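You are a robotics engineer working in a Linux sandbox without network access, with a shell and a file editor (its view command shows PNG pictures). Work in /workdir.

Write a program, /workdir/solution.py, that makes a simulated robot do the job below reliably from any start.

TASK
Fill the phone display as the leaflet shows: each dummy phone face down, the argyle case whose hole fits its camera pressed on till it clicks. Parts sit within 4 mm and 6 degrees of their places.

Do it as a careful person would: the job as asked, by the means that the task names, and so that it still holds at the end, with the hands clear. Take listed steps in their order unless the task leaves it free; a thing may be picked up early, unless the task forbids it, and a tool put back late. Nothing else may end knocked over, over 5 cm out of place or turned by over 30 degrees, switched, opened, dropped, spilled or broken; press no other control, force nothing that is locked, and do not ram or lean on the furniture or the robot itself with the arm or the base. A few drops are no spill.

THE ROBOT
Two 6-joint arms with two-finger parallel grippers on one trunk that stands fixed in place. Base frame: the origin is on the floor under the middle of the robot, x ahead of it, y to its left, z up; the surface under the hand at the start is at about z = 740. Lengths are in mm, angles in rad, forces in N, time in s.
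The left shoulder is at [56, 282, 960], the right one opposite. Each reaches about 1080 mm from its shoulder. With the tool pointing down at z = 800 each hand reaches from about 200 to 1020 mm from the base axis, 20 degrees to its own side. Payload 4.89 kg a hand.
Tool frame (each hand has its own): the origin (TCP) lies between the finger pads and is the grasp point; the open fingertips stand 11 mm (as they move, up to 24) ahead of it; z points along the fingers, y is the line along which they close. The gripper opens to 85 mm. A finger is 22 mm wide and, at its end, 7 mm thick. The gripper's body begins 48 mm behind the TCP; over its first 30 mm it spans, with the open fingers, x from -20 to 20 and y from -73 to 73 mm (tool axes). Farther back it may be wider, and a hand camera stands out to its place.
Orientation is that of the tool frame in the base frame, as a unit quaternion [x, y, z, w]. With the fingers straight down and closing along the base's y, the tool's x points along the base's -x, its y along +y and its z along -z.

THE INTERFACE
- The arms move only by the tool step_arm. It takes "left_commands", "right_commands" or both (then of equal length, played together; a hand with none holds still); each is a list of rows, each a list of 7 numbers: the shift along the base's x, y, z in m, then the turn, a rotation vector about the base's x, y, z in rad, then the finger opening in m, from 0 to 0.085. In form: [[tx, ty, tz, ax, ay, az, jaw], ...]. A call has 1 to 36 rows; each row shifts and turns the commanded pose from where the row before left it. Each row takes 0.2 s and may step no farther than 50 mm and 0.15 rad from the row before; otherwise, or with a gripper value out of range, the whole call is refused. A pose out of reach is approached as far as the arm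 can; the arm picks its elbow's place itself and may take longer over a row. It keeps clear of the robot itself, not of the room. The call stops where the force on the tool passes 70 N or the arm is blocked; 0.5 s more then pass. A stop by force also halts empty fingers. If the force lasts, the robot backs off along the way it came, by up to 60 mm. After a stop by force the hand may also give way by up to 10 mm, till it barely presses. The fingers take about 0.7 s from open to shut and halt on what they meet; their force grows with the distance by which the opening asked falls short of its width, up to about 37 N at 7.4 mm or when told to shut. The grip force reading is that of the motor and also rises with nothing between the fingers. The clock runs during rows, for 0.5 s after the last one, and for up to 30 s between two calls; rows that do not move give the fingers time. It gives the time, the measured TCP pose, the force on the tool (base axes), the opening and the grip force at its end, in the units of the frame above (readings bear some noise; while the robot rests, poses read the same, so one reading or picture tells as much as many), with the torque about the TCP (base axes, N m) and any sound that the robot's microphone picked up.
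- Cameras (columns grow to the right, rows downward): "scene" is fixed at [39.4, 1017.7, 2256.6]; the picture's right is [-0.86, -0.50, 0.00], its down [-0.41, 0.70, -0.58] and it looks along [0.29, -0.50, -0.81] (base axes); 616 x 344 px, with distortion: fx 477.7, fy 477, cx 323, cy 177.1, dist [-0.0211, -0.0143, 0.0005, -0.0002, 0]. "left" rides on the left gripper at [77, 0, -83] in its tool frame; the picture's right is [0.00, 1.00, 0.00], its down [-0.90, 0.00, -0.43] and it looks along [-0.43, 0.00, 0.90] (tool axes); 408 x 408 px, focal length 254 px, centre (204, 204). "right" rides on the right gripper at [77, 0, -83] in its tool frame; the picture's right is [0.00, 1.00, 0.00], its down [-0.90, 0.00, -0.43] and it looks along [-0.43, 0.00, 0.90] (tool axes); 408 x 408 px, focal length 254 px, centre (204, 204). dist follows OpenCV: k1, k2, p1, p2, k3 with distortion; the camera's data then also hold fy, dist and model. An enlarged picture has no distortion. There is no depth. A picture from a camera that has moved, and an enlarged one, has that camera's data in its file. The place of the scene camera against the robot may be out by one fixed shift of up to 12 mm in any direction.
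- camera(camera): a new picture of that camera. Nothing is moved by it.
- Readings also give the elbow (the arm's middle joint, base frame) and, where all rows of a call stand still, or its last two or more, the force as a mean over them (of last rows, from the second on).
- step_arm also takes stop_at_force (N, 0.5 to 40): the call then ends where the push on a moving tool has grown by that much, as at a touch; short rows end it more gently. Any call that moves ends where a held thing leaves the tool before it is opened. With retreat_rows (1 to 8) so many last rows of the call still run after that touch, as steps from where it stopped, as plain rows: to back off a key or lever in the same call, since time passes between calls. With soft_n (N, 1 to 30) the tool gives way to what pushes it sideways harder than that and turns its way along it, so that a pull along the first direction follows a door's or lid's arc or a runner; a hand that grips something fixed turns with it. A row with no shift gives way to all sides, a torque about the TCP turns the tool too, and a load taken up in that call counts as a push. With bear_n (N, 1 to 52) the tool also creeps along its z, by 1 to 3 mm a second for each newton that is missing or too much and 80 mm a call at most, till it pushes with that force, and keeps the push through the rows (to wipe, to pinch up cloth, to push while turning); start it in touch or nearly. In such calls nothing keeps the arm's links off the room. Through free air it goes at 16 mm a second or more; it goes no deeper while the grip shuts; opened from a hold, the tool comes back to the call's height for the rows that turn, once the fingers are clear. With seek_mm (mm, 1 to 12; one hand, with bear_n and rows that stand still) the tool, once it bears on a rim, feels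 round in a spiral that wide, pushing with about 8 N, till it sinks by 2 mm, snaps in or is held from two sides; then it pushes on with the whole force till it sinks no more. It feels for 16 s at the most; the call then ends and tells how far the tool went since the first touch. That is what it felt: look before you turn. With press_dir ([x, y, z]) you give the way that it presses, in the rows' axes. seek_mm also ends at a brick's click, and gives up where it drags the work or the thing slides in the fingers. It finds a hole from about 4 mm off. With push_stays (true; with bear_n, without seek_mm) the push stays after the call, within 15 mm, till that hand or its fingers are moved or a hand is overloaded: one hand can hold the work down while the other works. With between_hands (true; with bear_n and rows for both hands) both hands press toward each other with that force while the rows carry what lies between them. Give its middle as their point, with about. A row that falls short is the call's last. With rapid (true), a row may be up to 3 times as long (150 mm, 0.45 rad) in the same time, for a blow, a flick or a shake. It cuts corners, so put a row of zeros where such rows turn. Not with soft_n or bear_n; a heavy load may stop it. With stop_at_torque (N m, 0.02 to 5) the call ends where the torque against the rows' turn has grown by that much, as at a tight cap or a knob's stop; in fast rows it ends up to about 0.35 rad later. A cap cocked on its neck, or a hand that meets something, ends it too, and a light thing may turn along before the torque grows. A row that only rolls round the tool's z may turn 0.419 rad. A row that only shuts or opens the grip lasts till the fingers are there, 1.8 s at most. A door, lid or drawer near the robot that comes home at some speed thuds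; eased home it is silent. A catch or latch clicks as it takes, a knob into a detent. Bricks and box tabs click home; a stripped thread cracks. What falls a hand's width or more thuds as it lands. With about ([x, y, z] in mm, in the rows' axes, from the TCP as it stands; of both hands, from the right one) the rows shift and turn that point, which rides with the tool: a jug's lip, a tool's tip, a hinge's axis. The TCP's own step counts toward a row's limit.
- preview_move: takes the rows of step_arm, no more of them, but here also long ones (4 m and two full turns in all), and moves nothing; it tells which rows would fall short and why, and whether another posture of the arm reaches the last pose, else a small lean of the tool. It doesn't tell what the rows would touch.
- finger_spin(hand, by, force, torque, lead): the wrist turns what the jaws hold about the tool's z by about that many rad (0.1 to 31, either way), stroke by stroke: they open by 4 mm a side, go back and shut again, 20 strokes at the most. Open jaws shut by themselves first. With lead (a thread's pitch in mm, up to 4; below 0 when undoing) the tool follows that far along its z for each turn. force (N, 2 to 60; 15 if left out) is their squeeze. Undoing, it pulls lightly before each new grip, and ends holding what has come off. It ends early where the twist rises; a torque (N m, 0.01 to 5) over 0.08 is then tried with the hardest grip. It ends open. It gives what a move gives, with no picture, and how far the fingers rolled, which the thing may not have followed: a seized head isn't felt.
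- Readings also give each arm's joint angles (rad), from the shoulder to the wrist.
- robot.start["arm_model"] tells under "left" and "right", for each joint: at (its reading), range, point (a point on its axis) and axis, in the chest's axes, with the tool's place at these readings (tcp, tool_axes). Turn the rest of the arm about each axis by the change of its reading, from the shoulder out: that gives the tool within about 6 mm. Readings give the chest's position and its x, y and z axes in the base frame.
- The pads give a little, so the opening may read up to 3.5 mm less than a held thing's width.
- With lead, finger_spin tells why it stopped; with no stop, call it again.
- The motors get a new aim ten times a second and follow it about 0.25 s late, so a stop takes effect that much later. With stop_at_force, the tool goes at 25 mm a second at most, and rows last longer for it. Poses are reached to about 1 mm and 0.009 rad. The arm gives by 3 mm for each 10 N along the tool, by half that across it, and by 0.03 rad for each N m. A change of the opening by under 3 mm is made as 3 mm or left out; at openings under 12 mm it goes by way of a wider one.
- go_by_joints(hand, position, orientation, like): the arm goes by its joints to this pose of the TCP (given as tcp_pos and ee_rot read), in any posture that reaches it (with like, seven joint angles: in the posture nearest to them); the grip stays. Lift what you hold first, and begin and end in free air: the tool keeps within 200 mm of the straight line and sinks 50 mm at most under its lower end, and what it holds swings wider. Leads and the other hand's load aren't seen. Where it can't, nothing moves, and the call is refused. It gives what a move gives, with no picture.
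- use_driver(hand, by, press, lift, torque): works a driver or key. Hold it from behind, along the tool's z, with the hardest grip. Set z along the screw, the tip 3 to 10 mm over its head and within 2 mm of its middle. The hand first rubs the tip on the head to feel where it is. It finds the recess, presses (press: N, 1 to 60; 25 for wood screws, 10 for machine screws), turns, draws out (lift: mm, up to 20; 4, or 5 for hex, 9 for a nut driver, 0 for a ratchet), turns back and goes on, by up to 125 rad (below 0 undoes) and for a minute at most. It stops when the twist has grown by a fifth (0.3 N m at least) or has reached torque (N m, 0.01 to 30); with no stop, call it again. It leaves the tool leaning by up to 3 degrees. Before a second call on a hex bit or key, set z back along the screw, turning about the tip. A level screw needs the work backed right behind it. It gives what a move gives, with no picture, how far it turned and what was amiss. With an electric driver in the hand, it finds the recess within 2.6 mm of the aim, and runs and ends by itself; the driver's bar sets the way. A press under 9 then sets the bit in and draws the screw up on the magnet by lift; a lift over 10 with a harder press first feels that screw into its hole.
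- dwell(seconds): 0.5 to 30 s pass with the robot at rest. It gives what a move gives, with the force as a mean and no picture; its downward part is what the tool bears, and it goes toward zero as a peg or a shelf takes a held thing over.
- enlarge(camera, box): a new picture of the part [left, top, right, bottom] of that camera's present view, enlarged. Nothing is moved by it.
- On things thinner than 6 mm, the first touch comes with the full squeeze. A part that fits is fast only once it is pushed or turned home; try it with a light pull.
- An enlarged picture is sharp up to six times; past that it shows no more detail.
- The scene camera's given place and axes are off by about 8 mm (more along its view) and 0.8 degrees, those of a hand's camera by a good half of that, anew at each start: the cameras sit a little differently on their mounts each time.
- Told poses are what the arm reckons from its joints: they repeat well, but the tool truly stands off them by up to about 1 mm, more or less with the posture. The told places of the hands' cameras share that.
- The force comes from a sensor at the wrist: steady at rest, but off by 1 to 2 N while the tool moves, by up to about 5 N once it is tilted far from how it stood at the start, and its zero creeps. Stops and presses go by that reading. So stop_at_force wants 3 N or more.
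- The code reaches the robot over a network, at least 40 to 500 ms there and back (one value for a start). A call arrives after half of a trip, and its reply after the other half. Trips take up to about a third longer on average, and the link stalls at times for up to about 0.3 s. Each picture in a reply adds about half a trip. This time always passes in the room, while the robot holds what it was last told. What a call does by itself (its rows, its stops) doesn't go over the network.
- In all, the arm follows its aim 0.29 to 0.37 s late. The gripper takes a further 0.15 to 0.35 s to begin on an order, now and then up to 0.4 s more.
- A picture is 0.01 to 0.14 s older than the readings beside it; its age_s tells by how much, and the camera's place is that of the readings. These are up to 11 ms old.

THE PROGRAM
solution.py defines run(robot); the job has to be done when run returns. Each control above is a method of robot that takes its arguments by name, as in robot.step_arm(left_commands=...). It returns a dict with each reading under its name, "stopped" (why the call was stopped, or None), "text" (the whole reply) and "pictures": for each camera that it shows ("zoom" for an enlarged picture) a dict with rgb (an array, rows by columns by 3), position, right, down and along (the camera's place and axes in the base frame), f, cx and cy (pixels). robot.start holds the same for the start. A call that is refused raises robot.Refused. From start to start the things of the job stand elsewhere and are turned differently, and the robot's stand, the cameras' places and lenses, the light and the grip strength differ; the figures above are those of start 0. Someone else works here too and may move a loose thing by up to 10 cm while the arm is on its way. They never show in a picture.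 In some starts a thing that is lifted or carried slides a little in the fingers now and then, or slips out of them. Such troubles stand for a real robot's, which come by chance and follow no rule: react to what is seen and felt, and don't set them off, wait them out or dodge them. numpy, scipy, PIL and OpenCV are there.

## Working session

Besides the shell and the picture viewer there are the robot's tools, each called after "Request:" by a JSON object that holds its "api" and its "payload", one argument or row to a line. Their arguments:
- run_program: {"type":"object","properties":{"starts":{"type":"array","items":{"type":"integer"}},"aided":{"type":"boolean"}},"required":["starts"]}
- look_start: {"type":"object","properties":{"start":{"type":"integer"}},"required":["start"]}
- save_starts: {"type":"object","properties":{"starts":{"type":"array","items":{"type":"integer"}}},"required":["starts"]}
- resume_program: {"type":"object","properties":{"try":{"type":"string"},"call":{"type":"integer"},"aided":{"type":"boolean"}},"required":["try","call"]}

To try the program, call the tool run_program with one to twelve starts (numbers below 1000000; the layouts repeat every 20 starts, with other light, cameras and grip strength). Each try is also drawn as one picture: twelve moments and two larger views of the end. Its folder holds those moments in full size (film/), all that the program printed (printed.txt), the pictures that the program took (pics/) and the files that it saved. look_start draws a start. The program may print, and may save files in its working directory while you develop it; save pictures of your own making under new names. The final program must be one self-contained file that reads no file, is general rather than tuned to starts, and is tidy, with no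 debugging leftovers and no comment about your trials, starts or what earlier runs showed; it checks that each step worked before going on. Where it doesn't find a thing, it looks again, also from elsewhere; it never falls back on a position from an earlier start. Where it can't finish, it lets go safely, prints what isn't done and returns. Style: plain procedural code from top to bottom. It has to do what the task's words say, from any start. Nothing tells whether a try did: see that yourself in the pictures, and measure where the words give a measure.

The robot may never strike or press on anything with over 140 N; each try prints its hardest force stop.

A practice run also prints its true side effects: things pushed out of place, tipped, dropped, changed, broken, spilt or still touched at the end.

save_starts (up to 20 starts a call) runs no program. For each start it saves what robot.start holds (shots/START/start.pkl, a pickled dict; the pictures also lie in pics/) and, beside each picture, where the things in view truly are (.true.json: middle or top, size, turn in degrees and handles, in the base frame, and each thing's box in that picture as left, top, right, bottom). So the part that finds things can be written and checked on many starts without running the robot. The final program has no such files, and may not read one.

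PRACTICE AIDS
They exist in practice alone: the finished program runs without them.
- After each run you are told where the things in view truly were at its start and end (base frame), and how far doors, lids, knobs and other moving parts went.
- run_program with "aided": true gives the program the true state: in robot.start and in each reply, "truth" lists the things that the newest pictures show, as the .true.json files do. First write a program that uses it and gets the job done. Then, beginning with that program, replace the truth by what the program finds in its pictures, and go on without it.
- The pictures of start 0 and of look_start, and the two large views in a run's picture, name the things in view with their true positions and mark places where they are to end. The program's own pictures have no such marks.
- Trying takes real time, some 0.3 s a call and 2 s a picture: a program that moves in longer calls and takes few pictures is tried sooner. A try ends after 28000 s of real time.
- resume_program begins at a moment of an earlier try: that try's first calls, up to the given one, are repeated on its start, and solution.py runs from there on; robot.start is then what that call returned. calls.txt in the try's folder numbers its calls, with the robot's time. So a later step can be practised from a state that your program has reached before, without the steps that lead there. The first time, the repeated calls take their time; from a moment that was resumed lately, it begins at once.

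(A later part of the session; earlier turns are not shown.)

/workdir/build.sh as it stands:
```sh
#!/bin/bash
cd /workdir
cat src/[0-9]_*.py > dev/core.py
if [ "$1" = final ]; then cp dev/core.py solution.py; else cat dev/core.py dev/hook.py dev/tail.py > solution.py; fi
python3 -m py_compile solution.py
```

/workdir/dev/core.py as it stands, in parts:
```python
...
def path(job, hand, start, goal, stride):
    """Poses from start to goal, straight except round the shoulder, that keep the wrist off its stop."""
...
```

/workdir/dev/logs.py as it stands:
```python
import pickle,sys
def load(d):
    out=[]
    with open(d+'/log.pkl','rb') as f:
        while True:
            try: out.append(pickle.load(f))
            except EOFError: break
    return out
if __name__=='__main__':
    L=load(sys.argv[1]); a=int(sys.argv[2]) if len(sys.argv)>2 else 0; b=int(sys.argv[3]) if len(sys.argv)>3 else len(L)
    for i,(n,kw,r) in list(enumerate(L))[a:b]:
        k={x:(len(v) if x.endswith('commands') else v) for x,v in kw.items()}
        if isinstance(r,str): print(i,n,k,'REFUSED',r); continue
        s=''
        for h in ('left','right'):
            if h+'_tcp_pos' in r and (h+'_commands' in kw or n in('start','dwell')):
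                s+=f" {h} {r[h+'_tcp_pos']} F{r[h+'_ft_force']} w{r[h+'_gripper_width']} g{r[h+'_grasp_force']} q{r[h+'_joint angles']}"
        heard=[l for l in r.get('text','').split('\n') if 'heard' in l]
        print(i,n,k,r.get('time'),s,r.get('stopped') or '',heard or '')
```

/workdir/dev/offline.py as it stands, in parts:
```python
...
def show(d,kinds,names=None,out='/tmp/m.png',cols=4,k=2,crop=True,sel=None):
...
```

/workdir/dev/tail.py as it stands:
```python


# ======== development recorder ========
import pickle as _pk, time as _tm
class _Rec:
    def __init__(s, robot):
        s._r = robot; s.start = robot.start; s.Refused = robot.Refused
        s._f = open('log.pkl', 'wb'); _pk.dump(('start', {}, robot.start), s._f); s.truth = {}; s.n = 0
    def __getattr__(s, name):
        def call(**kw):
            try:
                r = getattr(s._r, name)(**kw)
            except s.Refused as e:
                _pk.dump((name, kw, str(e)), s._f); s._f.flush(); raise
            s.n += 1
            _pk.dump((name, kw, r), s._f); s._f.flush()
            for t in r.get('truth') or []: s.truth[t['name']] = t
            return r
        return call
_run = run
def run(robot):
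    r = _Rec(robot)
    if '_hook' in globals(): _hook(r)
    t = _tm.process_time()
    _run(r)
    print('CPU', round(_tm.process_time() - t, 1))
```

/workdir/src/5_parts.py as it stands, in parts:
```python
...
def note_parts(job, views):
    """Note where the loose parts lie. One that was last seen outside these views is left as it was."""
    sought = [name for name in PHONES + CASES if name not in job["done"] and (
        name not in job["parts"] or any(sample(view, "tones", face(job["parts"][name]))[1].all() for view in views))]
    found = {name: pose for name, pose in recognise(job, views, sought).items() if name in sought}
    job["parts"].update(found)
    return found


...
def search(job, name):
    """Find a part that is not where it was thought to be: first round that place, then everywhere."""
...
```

```bash
cd /workdir && sed -i 's/face(job\["parts"\]\[name\]))\[1\].all() for view in views))\]/face(job["parts"][name]))[1].mean() > 0.8 for view in views))]/' src/5_parts.py && ./build.sh && cat > dev/summ.py <<'E'
"""One short summary per run: troubles, worst errors, margins."""
import sys,re,glob,numpy as np
sys.path.insert(0,'/workdir/dev')
from logs import load
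for d in sys.argv[1:]:
    L=open(d+'/printed.txt').read().split('\n'); out=[]
    st={}
    for l in L:
        if l.startswith('#'):
            k=l.split()[1]; m=re.search(r'err\((.*?)\) dh(\S+)',l); r=re.search(r'rel\((.*?)\)(.*)',l)
            if m:
                e=np.array(m[1].split(),float); st.setdefault(k,[]).append(np.r_[abs(e),abs(float(m[2]))])
                if k!='survey' and (abs(e).max()>2.5 or abs(float(m[2]))>2): out.append('   ! '+l[:170])
            if k=='grip':
                s=np.array(r[1].split(),float)
                if abs(s).max()>2: out.append('   slip? '+l[:190])
            if k=='way' and (float(r[2].split()[0])>25 or 'False' in l): out.append('   '+l[:150])
            if k=='pressed' and 'False' in l: out.append('   '+l[:150])
        elif l and not l.startswith('CAL'): out.append('   '+l[:200])
    G=load(d); F=[(np.linalg.norm(r[h+'_ft_force']),i) for i,(n,kw,r) in enumerate(G) if isinstance(r,dict) and 'left_ft_force' in r for h in('left','right') if 'bear_n' not in kw]
    stops=[(i,r['stopped'][:40]) for i,(n,kw,r) in enumerate(G) if isinstance(r,dict) and r.get('stopped') and 'stop_at_force' not in kw]
    heard=[(i,re.search('heard: (.*)',r['text'])[1][:20]) for i,(n,kw,r) in enumerate(G) if isinstance(r,dict) and 'heard' in r.get('text','')]
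    print(d,' '.join(f"{k}{np.max(v,0).round(1)}" for k,v in st.items() if k in('inspect','grip','pocket')),'F%.0f@%d'%max(F),stops,'snaps',sum('snap' in h for _,h in heard),[h for h in heard if 'snap' not in h[1]])
    print('\n'.join(out))
E
```

```text
(no output)
```

Request:
{"api": "run_program", "payload": {
  "starts": [5,3,1],
  "aided": true
}}

```text
start 5: the program ran to its end; ended at 714 s after 473 calls; force stops 0; side effects: none; picture: runs/017_start5/film.png
truly, at the start (base frame, mm): white dummy phone middle [303.0, 197.0, 755.0], turned -87.0 degrees; gold dummy phone middle [388.0, 484.0, 755.0], turned -151.0 degrees; black dummy phone middle [303.0, 111.0, 755.0], turned -92.0 degrees; green dummy phone middle [265.0, 371.0, 755.0], turned 98.0 degrees; red dummy phone middle [303.0, 283.0, 755.0], turned -89.0 degrees; small grey argyle case middle [303.0, -153.0, 754.0], turned -87.0 degrees; small blue argyle case middle [331.0, -380.0, 754.0], turned -167.0 degrees; small pink argyle case middle [303.0, 19.0, 754.0], turned -92.0 degrees; small purple argyle case middle [303.0, -239.0, 754.0], turned -91.0 degrees; small clear argyle case middle [248.0, -61.0, 754.0], turned -98.0 degrees; leaflet middle [690.0, 65.0, 873.0], turned -90.0 degrees; phone display middle [473.0, 65.0, 755.0], turned -90.0 degrees; blue polishing cloth middle [659.0, 574.0, 758.0], its own corners [[599.0, 647.0, 749.0], [637.0, 565.0, 741.0], [646.0, 519.0, 744.0], [712.0, 654.0, 741.0]], 26% lying open; phone work mat middle [395.0, 65.0, 744.0], turned -90.0 degrees
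truly, at the end (base frame, mm): black dummy phone middle [480.0, 64.0, 764.0], turned -90.0 degrees; green dummy phone middle [480.0, -20.0, 764.0], turned -90.0 degrees; red dummy phone middle [481.0, -105.0, 764.0], turned -90.0 degrees; small grey argyle case middle [481.0, 235.0, 764.0], turned -90.0 degrees; small blue argyle case middle [480.0, 150.0, 764.0], turned -90.0 degrees; small pink argyle case middle [480.0, 64.0, 764.0], turned -90.0 degrees; small purple argyle case middle [480.0, -20.0, 764.0], turned -90.0 degrees; small clear argyle case middle [481.0, -105.0, 764.0], turned -90.0 degrees
0.0 0.0 -0.1) 0.61 0.72 0.50 1.29
#417 touch   purple case  (480.0 -19.9 795.8) h0.1 s0.0 rel(-0.1 0.3 0.5 -0.0 0.0 -0.2) 
#418 pressed purple case  (480.7 -19.2 793.8) h-0.0 s0.3 rel(-0.8 1.0 2.5 0.3 -0.0 -0.1) True
#422 pocket  red phone    (480.0 -104.9 757.5) h-0.2 s0.0 err(0.0 0.1 0.5) dh-0.2 T0 rel(-0.2 0.6 -0.5 0.0 0.0 -0.1) 0.83 0.86 0.18 3.24
#430 inspect clear case   (247.7 -60.9 748.7) h-7.8 s0.1 err(-0.3 0.2 1.2) dh0.2 T0 rel(0.5 0.1 -1.9 1.0 -0.2 0.3) 0.57 0.59 0.61 0.64
#434 confirm clear case   (247.7 -61.2 748.8) h-8.4 s0.0 err(-0.3 -0.2 1.3) dh-0.4 T0 rel(0.1 -0.4 0.2 0.0 -0.0 -0.6) 0.54 0.69 0.32 0.23
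#434 way     clear case   (480.1 -105.1 757.9) h-0.2 s0.0 rel(-0.0 0.0 21.7 0.0 180.0 0.0) 3.94 right [26. 26.] True
#440 grip    clear case   (247.7 -61.1 798.1) h-8.3 s0.5 err(-0.4 0.9 0.6) dh-0.3 T0 rel(-0.2 -0.2 0.1 -0.1 -0.4 -0.5) 0.58 0.58 0.69 [0.57 0.9  1.02 0.94]
#442 grip    clear case   (480.3 -105.4 797.6) h-0.3 s0.3 err(0.3 0.6 0.1) dh-0.3 T1 rel(0.0 -0.2 0.1 0.0 -0.0 0.2) 0.60 0.60 0.78 [0.67 0.9  1.15 0.95]
#442 display display      (473.5 64.7 758.2) h-0.1 s0.0 err(0.5 -0.3 0.9) dh-0.1 T0 
#444 grip    clear case   (479.9 -104.5 777.9) h0.1 s0.4 err(-0.1 0.4 -0.6) dh0.1 T1 rel(-0.2 -0.2 -0.9 0.1 -0.3 0.3) 0.74 0.74 0.97 [1.17 0.89 1.16 1.05]
#444 display display      (473.2 64.9 758.2) h-0.1 s0.0 err(0.2 -0.1 1.0) dh-0.1 T0 
#448 laid    clear case   (480.2 -104.8 764.8) h-0.4 s0.5 rel(0.4 -0.1 6.6 0.4 -0.2 -0.3) True
#453 pocket  clear case   (480.1 -104.9 758.8) h0.0 s0.0 err(0.1 0.1 0.3) dh0.0 T0 rel(0.0 0.0 0.7 0.0 -0.0 0.1) 0.99 1.05 0.11 0.85
#458 touch   clear case   (480.6 -104.3 795.7) h0.1 s0.3 rel(-0.5 0.6 0.5 0.1 -0.2 -0.2) 
#459 pressed clear case   (481.1 -103.7 794.1) h-0.2 s0.5 rel(-1.0 1.2 2.1 -0.0 -0.5 0.1) True
#463 pocket  grey case    (480.9 235.2 757.8) h0.2 s0.0 err(-0.1 0.2 0.3) dh0.2 T0 rel(0.9 -0.0 -0.4 -0.0 0.0 0.3) 0.65 0.72 0.16 0.60
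#465 pocket  blue case    (480.0 150.2 757.5) h-0.3 s0.0 err(0.0 0.2 -0.0) dh-0.3 T0 rel(-0.0 0.2 -0.7 0.0 -0.0 -0.1) 0.69 0.83 0.58 3.88
#467 pocket  pink case    (480.1 64.9 757.7) h-0.2 s0.0 err(0.1 0.9 0.2) dh-0.2 T0 rel(0.0 -0.3 -0.5 0.0 0.0 -0.1) 0.68 0.76 0.40 1.72
#469 pocket  purple case  (480.5 -20.2 757.8) h-0.1 s0.0 err(0.5 -0.2 0.3) dh-0.1 T0 rel(0.2 0.0 -0.2 0.0 0.0 0.0) 0.61 0.72 0.50 1.26
#471 pocket  clear case   (480.2 -104.8 758.6) h0.0 s0.0 err(-0.8 0.2 1.1) dh0.0 T0 rel(0.2 0.3 0.5 0.0 -0.0 0.2) 0.89 1.00 0.36 0.87
The display is filled.
CPU 71.7

start 3: the program ran to its end; ended at 864 s after 520 calls; force stops 0; side effects: none; picture: runs/017_start3/film.png
truly, at the start (base frame, mm): white dummy phone middle [703.0, 247.0, 755.0], turned -87.0 degrees; gold dummy phone middle [748.0, 540.0, 755.0], turned -159.0 degrees; black dummy phone middle [703.0, 161.0, 755.0], turned -92.0 degrees; green dummy phone middle [703.0, 419.0, 755.0], turned -93.0 degrees; red dummy phone middle [703.0, 333.0, 755.0], turned -89.0 degrees; small grey argyle case middle [664.0, -107.0, 754.0], turned -89.0 degrees; small blue argyle case middle [693.0, -370.0, 751.0], turned 39.0 degrees; small pink argyle case middle [703.0, 69.0, 754.0], turned -92.0 degrees; small purple argyle case middle [703.0, -189.0, 754.0], turned -91.0 degrees; small clear argyle case middle [703.0, -17.0, 754.0], turned -88.0 degrees; phone work mat middle [795.0, 115.0, 744.0], turned -90.0 degrees
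truly, at the end (base frame, mm): gold dummy phone middle [881.0, 200.0, 764.0], turned -90.0 degrees; black dummy phone middle [881.0, 115.0, 764.0], turned -90.0 degrees; green dummy phone middle [880.0, 29.0, 764.0], turned -90.0 degrees; red dummy phone middle [881.0, -55.0, 764.0], turned -90.0 degrees; small grey argyle case middle [879.0, 285.0, 765.0], turned -90.0 degrees; small blue argyle case middle [881.0, 200.0, 764.0], turned -90.0 degrees; small pink argyle case middle [881.0, 115.0, 764.0], turned -90.0 degrees; small purple argyle case middle [880.0, 29.0, 764.0], turned -90.0 degrees; small clear argyle case middle [881.0, -55.0, 764.0], turned -90.0 degrees
0.0 err(-2.8 -0.2 -0.9) dh0.1 T0 rel(0.5 0.6 1.8 -0.0 -6.4 0.9) 0.22 0.22 0.18 0.20
#444 missing grey case    (877.7 285.4 758.3) h0.9 s6.4 
grey case: it was not where it had been
#456 inspect grey case    (880.6 284.9 756.3) h0.1 s0.6 err(0.6 -0.2 -1.2) dh0.1 T0 rel(-0.9 0.7 -0.3 3.2 -4.0 0.5) 0.58 0.56 0.59 0.82
#460 confirm grey case    (880.0 285.0 755.9) h0.1 s0.6 err(-0.0 -0.0 -1.6) dh0.1 T0 rel(-0.6 0.1 -0.4 -0.0 -0.1 -0.1) 0.59 0.76 0.13 0.18
#460 way     grey case    (879.8 284.6 757.2) h-0.1 s0.0 rel(-0.0 0.0 21.7 0.0 180.0 0.0) 0.00 left [26. 26.] True
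#466 grip    grey case    (880.7 284.4 796.9) h-0.2 s0.7 err(0.8 0.3 -1.6) dh-0.2 T0 rel(0.0 -0.2 -0.5 -0.1 0.0 -0.0) 0.78 0.78 0.77 [0.76 0.82 0.77 0.77]
#468 grip    grey case    (879.8 284.8 798.3) h0.2 s0.3 err(0.8 -0.1 -1.2) dh0.2 T1 rel(0.3 0.1 -0.4 -0.1 0.0 -0.0) 0.77 0.77 0.77 [0.75 0.82 0.77 0.78]
#468 display display      (872.4 114.7 757.1) h-0.1 s0.0 err(-0.6 -0.3 -0.1) dh-0.1 T0 
#470 grip    grey case    (880.3 285.1 777.1) h-0.3 s0.3 err(1.3 0.1 -1.4) dh-0.3 T1 rel(0.1 0.3 0.6 -0.1 -0.1 0.0) 0.80 0.80 0.77 [0.76 0.8  0.79 0.77]
#470 display display      (872.5 114.8 757.2) h-0.1 s0.0 err(-0.5 -0.2 -0.1) dh-0.1 T0 
#474 laid    grey case    (879.6 284.9 759.0) h-0.3 s0.1 rel(-0.2 0.2 1.8 0.1 0.0 -0.2) True
#479 pocket  grey case    (876.8 284.5 756.7) h-0.5 s0.1 err(-2.2 -0.5 -1.8) dh-0.5 T1 rel(-2.7 -0.2 -0.2 -0.0 -0.1 -0.4) 0.31 0.43 0.10 0.13
grey case: it does not lie well in its pocket
#484 missing grey case    (876.8 284.5 756.7) h-0.5 s0.1 
grey case: it was not where it had been
#490 missing grey case    (877.1 284.0 757.2) h-0.8 s2.6 
grey case: it was not where it had been
#502 inspect grey case    (877.2 284.6 757.3) h-0.1 s0.1 err(-1.7 -0.4 -1.2) dh-0.1 T1 rel(0.3 0.6 0.7 7.4 -4.8 -0.5) 0.10 0.09 0.26 0.58
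#502 missing grey case    (877.5 285.2 758.0) h-0.3 s8.8 
grey case: it was not where it had been
#509 pocket  blue case    (881.0 200.4 755.5) h-0.0 s0.1 err(0.0 0.4 -2.0) dh-0.0 T0 rel(1.3 0.8 -1.5 0.0 0.1 0.1) 0.73 0.86 0.56 3.41
#512 pocket  pink case    (880.3 114.6 756.3) h-0.2 s0.1 err(-0.6 -0.4 -1.2) dh-0.2 T0 rel(0.6 -0.1 -0.7 -0.0 0.1 -0.1) 0.74 0.78 0.11 1.38
#514 pocket  purple case  (879.8 29.1 756.2) h-0.1 s0.1 err(-0.2 0.1 -1.3) dh-0.1 T0 rel(0.1 -0.3 -0.7 -0.0 0.1 -0.0) 0.70 0.76 0.27 1.03
#518 pocket  clear case   (879.8 -54.6 757.6) h0.7 s0.1 err(-1.3 0.4 0.1) dh0.7 T0 rel(-0.5 -0.2 -0.1 -0.0 -0.1 0.6) 0.77 1.00 0.63 0.79
Not done: grey case
CPU 86.5

start 1: the program ran to its end; ended at 782 s after 434 calls; force stops 0; side effects: none; picture: runs/017_start1/film.png
truly, at the start (base frame, mm): white dummy phone middle [303.0, 247.0, 755.0], turned -87.0 degrees; gold dummy phone middle [293.0, 580.0, 752.0], turned 121.0 degrees; black dummy phone middle [303.0, 161.0, 755.0], turned -92.0 degrees; green dummy phone middle [303.0, 419.0, 755.0], turned -93.0 degrees; red dummy phone middle [282.0, 346.0, 755.0], turned -89.0 degrees; small grey argyle case middle [303.0, -103.0, 754.0], turned -87.0 degrees; small blue argyle case middle [290.0, -293.0, 754.0], turned -134.0 degrees; small pink argyle case middle [303.0, 69.0, 754.0], turned -92.0 degrees; small purple argyle case middle [303.0, -189.0, 754.0], turned -91.0 degrees; small clear argyle case middle [303.0, -17.0, 754.0], turned -88.0 degrees; leaflet middle [690.0, 115.0, 873.0], turned -90.0 degrees; phone display middle [473.0, 115.0, 755.0], turned -90.0 degrees; phone work mat middle [395.0, 115.0, 744.0], turned -90.0 degrees; blue polishing cloth middle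 [659.0, 624.0, 758.0], its own corners [[599.0, 697.0, 749.0], [637.0, 615.0, 741.0], [646.0, 569.0, 744.0], [712.0, 704.0, 741.0]], 26% lying open
truly, at the end (base frame, mm): black dummy phone middle [480.0, 115.0, 764.0], turned -90.0 degrees; green dummy phone middle [480.0, 31.0, 764.0], turned -90.0 degrees; red dummy phone middle [480.0, -55.0, 764.0], turned -90.0 degrees; small grey argyle case middle [480.0, 285.0, 764.0], turned -90.0 degrees; small blue argyle case middle [480.0, 201.0, 764.0], turned -90.0 degrees; small pink argyle case middle [480.0, 115.0, 764.0], turned -90.0 degrees; small purple argyle case middle [480.0, 31.0, 764.0], turned -90.0 degrees; small clear argyle case middle [480.0, -55.0, 764.0], turned -90.0 degrees
.0 0.0 0.2) 0.61 0.72 0.50 1.16
#378 touch   purple case  (479.6 29.8 795.7) h-0.3 s0.1 rel(0.5 -0.2 1.0 0.1 -0.0 -0.1) 
#379 pressed purple case  (480.0 30.0 793.5) h-0.3 s0.5 rel(0.1 -0.0 3.2 -0.1 -0.5 -0.1) True
#383 pocket  red phone    (480.2 -55.1 757.3) h-0.3 s0.0 err(0.2 -0.1 0.3) dh-0.3 T0 rel(-0.3 -0.2 -1.0 0.0 0.0 0.2) 0.79 0.84 0.27 3.31
#391 inspect clear case   (303.3 -16.7 748.3) h1.7 s0.1 err(0.3 0.3 0.8) dh-0.3 T0 rel(-0.4 -0.2 -0.1 -0.4 -1.1 0.5) 0.55 0.50 0.49 0.62
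#395 confirm clear case   (304.0 -17.0 747.8) h1.5 s0.1 err(1.0 0.0 0.3) dh-0.5 T0 rel(0.8 -0.3 -0.5 0.0 0.0 -0.2) 0.45 0.57 0.13 0.19
#395 way     clear case   (480.3 -55.1 758.3) h-0.3 s0.0 rel(-0.0 0.0 21.7 0.0 180.0 0.0) 3.72 right [26. 26.] True
#401 grip    clear case   (303.9 -16.5 798.1) h1.8 s0.1 err(-0.1 0.5 0.6) dh-0.2 T0 rel(0.5 -0.0 0.1 0.0 -0.1 -0.3) 0.59 0.59 0.85 [1.08 0.84 0.79 0.96]
#403 grip    clear case   (479.8 -54.7 798.2) h-0.8 s0.2 err(-0.2 0.3 0.7) dh-0.8 T0 rel(0.1 0.1 -0.3 -0.0 -0.0 -0.1) 0.54 0.54 0.71 [0.59 0.9  1.03 1.  ]
#403 display display      (474.4 115.0 758.3) h-0.4 s0.0 err(1.4 0.0 1.1) dh-0.4 T0 
#405 grip    clear case   (480.3 -55.9 778.0) h-0.2 s0.3 err(0.4 0.1 0.5) dh-0.2 T0 rel(0.4 -0.2 0.3 -0.1 0.2 -0.0) 0.58 0.58 0.73 [0.62 0.87 1.04 0.95]
#405 display display      (474.7 115.0 758.6) h-0.4 s0.0 err(1.7 -0.0 1.4) dh-0.4 T0 
#409 laid    clear case   (480.1 -54.9 759.6) h-0.2 s0.3 rel(-0.1 0.3 1.0 -0.3 0.1 0.1) True
#414 pocket  clear case   (479.2 -55.1 759.5) h0.6 s0.0 err(0.2 -0.1 1.0) dh0.6 T0 rel(-1.1 -0.3 1.2 -0.0 -0.0 1.0) 0.84 0.93 0.18 0.51
#419 touch   clear case   (480.7 -55.0 795.6) h-0.2 s0.2 rel(-0.4 -0.2 0.8 -0.1 0.1 -0.2) 
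#420 pressed clear case   (481.2 -54.7 793.6) h-0.2 s0.1 rel(-0.9 0.1 2.8 -0.1 0.0 -0.2) True
#424 pocket  grey case    (479.8 284.9 758.6) h-0.8 s0.0 err(-0.2 -0.1 1.1) dh-0.8 T0 rel(-0.4 -0.3 -0.1 0.0 -0.0 -0.4) 0.53 0.62 0.20 0.33
#426 pocket  blue case    (480.9 200.7 757.8) h-0.6 s0.0 err(0.9 -0.3 0.3) dh-0.6 T0 rel(0.3 0.7 -0.9 0.0 -0.0 -0.2) 0.67 0.84 0.65 3.51
#428 pocket  pink case    (480.5 115.4 758.0) h-0.3 s0.0 err(0.5 0.4 0.5) dh-0.3 T0 rel(-0.0 0.3 -0.4 0.0 0.0 0.2) 0.67 0.76 0.43 1.67
#430 pocket  purple case  (480.8 30.9 758.4) h-0.4 s0.0 err(0.8 -0.1 0.9) dh-0.4 T0 rel(0.4 0.9 -0.3 0.0 0.0 0.1) 0.62 0.72 0.47 1.14
#432 pocket  clear case   (480.1 -54.8 759.5) h-0.1 s0.0 err(0.1 0.2 2.0) dh-0.1 T0 rel(-0.4 0.1 1.2 -0.0 -0.0 0.3) 0.81 0.91 0.27 0.58
The display is filled.
CPU 69.5
```

```bash
cd /workdir && python3 dev/summ.py runs/017_*
```

```text
runs/017_start1 inspect[1.  0.7 1.1 0.7] grip[1.5 1.4 0.9 0.8] pocket[1.1 1.4 2.  0.8] F3@204 [(92, 'stopped in row 6 (left hand): the held t'), (258, 'stopped in row 3 (left hand): the held t'), (299, 'stopped in row 3 (left hand): the held t')] snaps 5 []
   gold phone: the left arm was stopped: stopped in row 6 (left hand): the held thing left the tool; the commanded pose is now the measured one
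   The display is filled.
   CPU 69.5
runs/017_start3 inspect[2.8 0.6 1.2 0.4] grip[1.4 1.2 1.9 0.8] pocket[2.8 0.5 2.2 0.7] F3@416 [(232, 'stopped in row 3 (left hand): the held t'), (382, 'stopped in row 3 (left hand): the held t'), (423, 'stopped in row 3 (right hand): the held ')] snaps 5 []
   slip? #59 grip    white phone  (879.6 286.1 795.2) h0.0 s0.5 err(-0.4 0.1 -0.8) dh0.0 T0 rel(0.1 0.1 -2.8 -0.0 0.5 0.0) 0.51 0.57 0.61 [0.6  0.71 0.58 0.68]
   #249 way     blue case    (704.7 175.4 748.4) h0.1 s0.0 rel(-0.0 0.0 21.7 0.0 180.0 0.0) 33.18 right [26. 26.] False
   slip? #362 grip    purple case  (702.4 -189.2 794.5) h-1.3 s2.3 err(-0.3 -0.2 -1.1) dh-0.3 T2 rel(-0.5 0.0 -3.4 -0.1 2.4 -0.0) 0.43 0.66 0.70 [0.73 0.73 0.67 0.77]
   ! #428 pocket  grey case    (877.2 284.5 757.1) h0.3 s0.0 err(-2.8 -0.5 -0.4) dh0.3 T0 rel(-2.6 -0.0 -0.1 -0.0 -0.0 0.5) 0.14 0.24 0.12 0.07
   grey case: it was not where it had been
   ! #444 inspect grey case    (877.2 284.8 756.6) h0.1 s0.0 err(-2.8 -0.2 -0.9) dh0.1 T0 rel(0.5 0.6 1.8 -0.0 -6.4 0.9) 0.22 0.22 0.18 0.20
   grey case: it was not where it had been
   grey case: it does not lie well in its pocket
   grey case: it was not where it had been
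   grey case: it was not where it had been
   grey case: it was not where it had been
   Not done: grey case
   CPU 86.5
runs/017_start5 inspect[0.7 0.8 1.2 0.7] grip[2.  1.3 1.  0.9] pocket[0.9 1.  1.4 0.9] F3@227 [(198, 'stopped in row 8 (left hand): the held t'), (336, 'stopped in row 7 (left hand): the held t'), (379, 'stopped in row 3 (left hand): the held t'), (460, 'stopped in row 3 (right hand): the held ')] snaps 5 []
   ! #177 confirm red phone    (303.0 284.4 748.4) h0.2 s0.0 err(-26.0 69.4 0.4) dh-0.8 T0 rel(0.4 1.2 0.0 -0.0 -0.0 -0.7) 0.00 0.05 3.14 0.02
   red phone: it does not lie as it did
   red phone: the left arm was stopped: stopped in row 8 (left hand): the held thing left the tool; the commanded pose is now the measured one
   pink case: the left arm was stopped: stopped in row 7 (left hand): the held thing left the tool; the commanded pose is now the measured one
   slip? #403 grip    purple case  (480.5 -20.8 793.7) h-0.4 s0.4 err(1.5 0.1 0.2) dh-0.4 T0 rel(1.3 0.1 -4.0 0.1 0.2 0.0) 0.58 0.76 0.78 [0.77 0.81 0.8  0.8 ]
   The display is filled.
   CPU 71.7
```

```bash
cd /workdir && python3 -c "
import sys; sys.path.insert(0,'dev')
import offline as O
O.show('runs/017_start3',['pocket','inspect'],['grey case'],'/tmp/m.png',5,3,True,sel=[n for n in range(225,490) if n not in (456,)])
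"; grep -E "^#(22|23|42|43)[0-9] .*grey" runs/017_start3/printed.txt | cut -c1-190; python3 dev/logs.py runs/017_start1 88 99 | cut -c1-150,200-290;  python3 dev/logs.py runs/017_start5 194 203 | cut -c1-150,200-290; grep -A4 "left the tool" runs/017_start[15]/printed.txt | cut -c17-200
```

```text
#220 laid    grey case    (879.4 284.6 757.5) h0.2 s0.2 rel(0.1 -0.0 0.3 0.2 0.0 0.1) True
#225 pocket  grey case    (879.4 285.0 756.7) h0.0 s0.0 err(0.4 -0.0 -1.8) dh0.0 T0 rel(0.1 0.0 -0.4 0.0 0.0 0.1) 0.60 0.74 0.12 0.22
#230 touch   grey case    (878.9 284.9 795.5) h-0.0 s0.1 rel(0.4 -0.1 -0.3 0.0 0.1 -0.1) 
#231 pressed grey case    (880.0 285.0 793.7) h0.0 s0.3 rel(-0.7 0.0 1.5 0.1 0.2 -0.1) True
#428 pocket  grey case    (877.2 284.5 757.1) h0.3 s0.0 err(-2.8 -0.5 -0.4) dh0.3 T0 rel(-2.6 -0.0 -0.1 -0.0 -0.0 0.5) 0.14 0.24 0.12 0.07
#432 missing grey case    (879.4 285.0 756.7) h0.0 s0.0 
88 step_arm {'left_commands': 8, 'stop_at_force': 5.0} 187.2  left [293.8, 581.7, 768.2] F[0.9, -0.7, 0.3] w69.8 g0.0 q[-1.126, 0.068, 0.0, 2.702, 2.6
89 step_arm {'left_commands': 2} 189.8  left [293.9, 581.7, 768.3] F[0.9, -1.0, 0.7] w53.8 g37.4 q[-1.126, 0.066, 0.0, 2.702, 2.669, 1.541, 2.552]  
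90 step_arm {'left_commands': 7} 192.1  left [293.9, 580.9, 820.3] F[-0.1, -0.7, -1.1] w53.8 g37.9 q[-1.124, -0.169, 0.0, 2.644, 2.375, 1.541, 2.553] 
91 camera {'camera': 'left'} None   
92 step_arm {'left_commands': 31} 195.1  left [323.0, 526.5, 820.4] F[0.5, 0.1, -0.3] w2.3 g1.9 q[-0.869, -0.162, 0.0, 2.641, 2.391, 1.578, 2.204] stoe tool; the commanded pose is now the measured one 
93 step_arm {'left_commands': 2} 197.0  left [323.1, 526.5, 820.6] F[0.3, -0.1, 0.1] w14.0 g0.0 q[-0.869, -0.164, 0.0, 2.642, 2.393, 1.578, 2.204]  
94 step_arm {'left_commands': 2} 198.2  left [323.0, 526.5, 849.9] F[0.5, -0.6, 0.2] w14.0 g0.0 q[-0.869, -0.267, 0.0, 2.599, 2.248, 1.578, 2.204]  
95 step_arm {'left_commands': 2} 200.6  left [323.0, 526.4, 849.9] F[0.3, -0.9, 0.2] w85.0 g0.0 q[-0.869, -0.265, 0.0, 2.599, 2.246, 1.578, 2.204]  
96 preview_move {'left_commands': 17} None   
97 step_arm {'left_commands': 28} 207.4  left [377.6, 526.5, 852.0] F[-0.1, -0.5, 0.0] w85.0 g0.1 q[-0.628, -0.021, 0.0, 2.382, 2.169, 1.71, -0.613]  
98 camera {'camera': 'left'} None   
194 step_arm {'left_commands': 7, 'stop_at_force': 5.0} 302.5  left [328.9, 215.0, 771.2] F[-0.4, 0.0, 0.7] w69.9 g0.1 q[0.246, 0.166, 0.0, 2.611, 2.7
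195 step_arm {'left_commands': 2} 304.6  left [328.7, 215.0, 771.3] F[-0.7, -0.2, 0.5] w54.1 g39.5 q[0.243, 0.164, 0.0, 2.609, 2.773, 1.569, 0.26]  
196 step_arm {'left_commands': 7} 306.7  left [329.3, 215.9, 820.7] F[-0.2, 0.0, -1.1] w54.1 g39.1 q[0.241, -0.031, 0.0, 2.566, 2.531, 1.569, 0.257]  
197 camera {'camera': 'left'} None   
198 step_arm {'left_commands': 14} 309.4  left [421.9, 18.4, 821.3] F[-0.1, 0.3, 0.3] w13.6 g2.1 q[0.586, 0.386, 0.0, 2.019, 2.407, 1.571, 0.56] stopptool; the commanded pose is now the measured one 
199 step_arm {'left_commands': 2} 310.9  left [421.9, 18.4, 821.2] F[-0.4, 0.2, 0.2] w26.0 g0.1 q[0.586, 0.386, 0.0, 2.021, 2.412, 1.571, 0.56]  
200 step_arm {'left_commands': 2} 311.9  left [421.7, 18.8, 850.0] F[0.0, -0.1, 0.1] w26.0 g0.0 q[0.586, 0.332, 0.0, 2.0, 2.337, 1.571, 0.559]  
201 step_arm {'left_commands': 2} 313.8  left [421.7, 18.8, 850.0] F[-0.3, 0.0, 0.1] w85.1 g0.0 q[0.586, 0.332, 0.0, 2.0, 2.337, 1.571, 0.559]  
202 step_arm {'left_commands': 17} 319.2  left [400.5, 329.7, 1350.5] F[0.0, -1.0, 0.2] w85.1 g0.0 q[-0.148, -0.351, 0.0, 1.349, 1.171, 1.548, -0.15] 
printed.txt:gold phone: the left arm was stopped: stopped in row 6 (left hand): the held thing left the tool; the commanded pose is now the measured one
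printed.txt-#102 inspect gold phone   (308.8 548.6 748.0) h-162.6 s0.0 err(-0.2 0.6 0.0) dh0.4 T0 rel(0.2 -0.1 0.1 -0.1 0.3 -0.1) 0.58 0.65 0.58 6.30
printed.txt-#106 confirm gold phone   (309.0 548.4 748.3) h-162.6 s0.0 err(0.0 0.4 0.3) dh0.4 T0 rel(-0.1 0.3 0.3 -0.0 -0.0 -0.0) 0.53 0.66 0.63 2.22
printed.txt-#106 way     gold phone   (480.6 201.0 758.0) h0.3 s0.0 rel(-16.0 0.0 22.6 0.0 180.0 0.0) 7.59 left [26. 26.] True
printed.txt-#112 grip    gold phone   (308.7 548.6 797.6) h-162.5 s0.3 err(0.8 0.5 -0.4) dh0.5 T0 rel(-0.3 -0.2 0.2 0.1 -0.1 0.1) 0.82 0.82 0.67 [0.87 0.8  0.65 0.62]

printed.txt:red phone: the left arm was stopped: stopped in row 8 (left hand): the held thing left the tool; the commanded pose is now the measured one
printed.txt-#209 inspect red phone    (387.1 93.6 760.0) h4.2 s12.1 err(0.7 0.6 -0.2) dh0.2 T12 rel(-1.4 2.5 -4.1 3.0 3.5 1.5) 0.74 0.67 0.77 8.17
printed.txt-#214 confirm red phone    (387.4 92.7 759.7) h3.7 s12.1 err(0.9 -0.3 -0.4) dh-0.3 T12 rel(0.1 -0.9 -0.3 -0.0 0.1 -0.5) 0.63 0.76 0.59 2.60
printed.txt-#214 way     red phone    (479.6 -104.9 757.9) h-0.1 s0.0 rel(-0.0 0.0 22.6 0.0 180.0 0.0) 5.57 left [26. 26.] True
printed.txt-#220 grip    red phone    (387.4 92.7 797.6) h3.9 s11.9 err(1.0 -1.3 -0.6) dh-0.1 T12 rel(0.6 -0.7 -0.3 -0.1 0.4 -0.1) 0.78 0.78 0.68 [0.84 0.84 0.61 0.81]

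printed.txt:pink case: the left arm was stopped: stopped in row 7 (left hand): the held thing left the tool; the commanded pose is now the measured one
printed.txt-#341 pocket  black phone  (479.6 64.0 757.3) h-0.4 s0.0 err(-0.4 -1.0 0.3) dh-0.4 T0 rel(-0.3 -0.2 -0.2 -0.0 0.0 0.0) 0.62 0.75 0.52 0.83
printed.txt-#349 inspect pink case    (303.6 29.2 747.7) h0.5 s0.1 err(0.6 -0.8 0.2) dh-0.5 T0 rel(-0.0 0.3 -0.2 -0.1 -0.1 -0.1) 0.78 0.74 0.74 5.26
printed.txt-#353 confirm pink case    (303.8 28.8 747.5) h0.4 s0.1 err(0.8 -1.2 -0.0) dh-0.6 T0 rel(0.1 -0.4 -0.2 0.0 0.0 -0.0) 0.73 0.76 0.08 1.57
printed.txt-#353 way     pink case    (479.7 64.0 757.4) h-0.5 s0.0 rel(-0.0 0.0 21.7 0.0 180.0 0.0) 3.33 left [26. 26.] True
```

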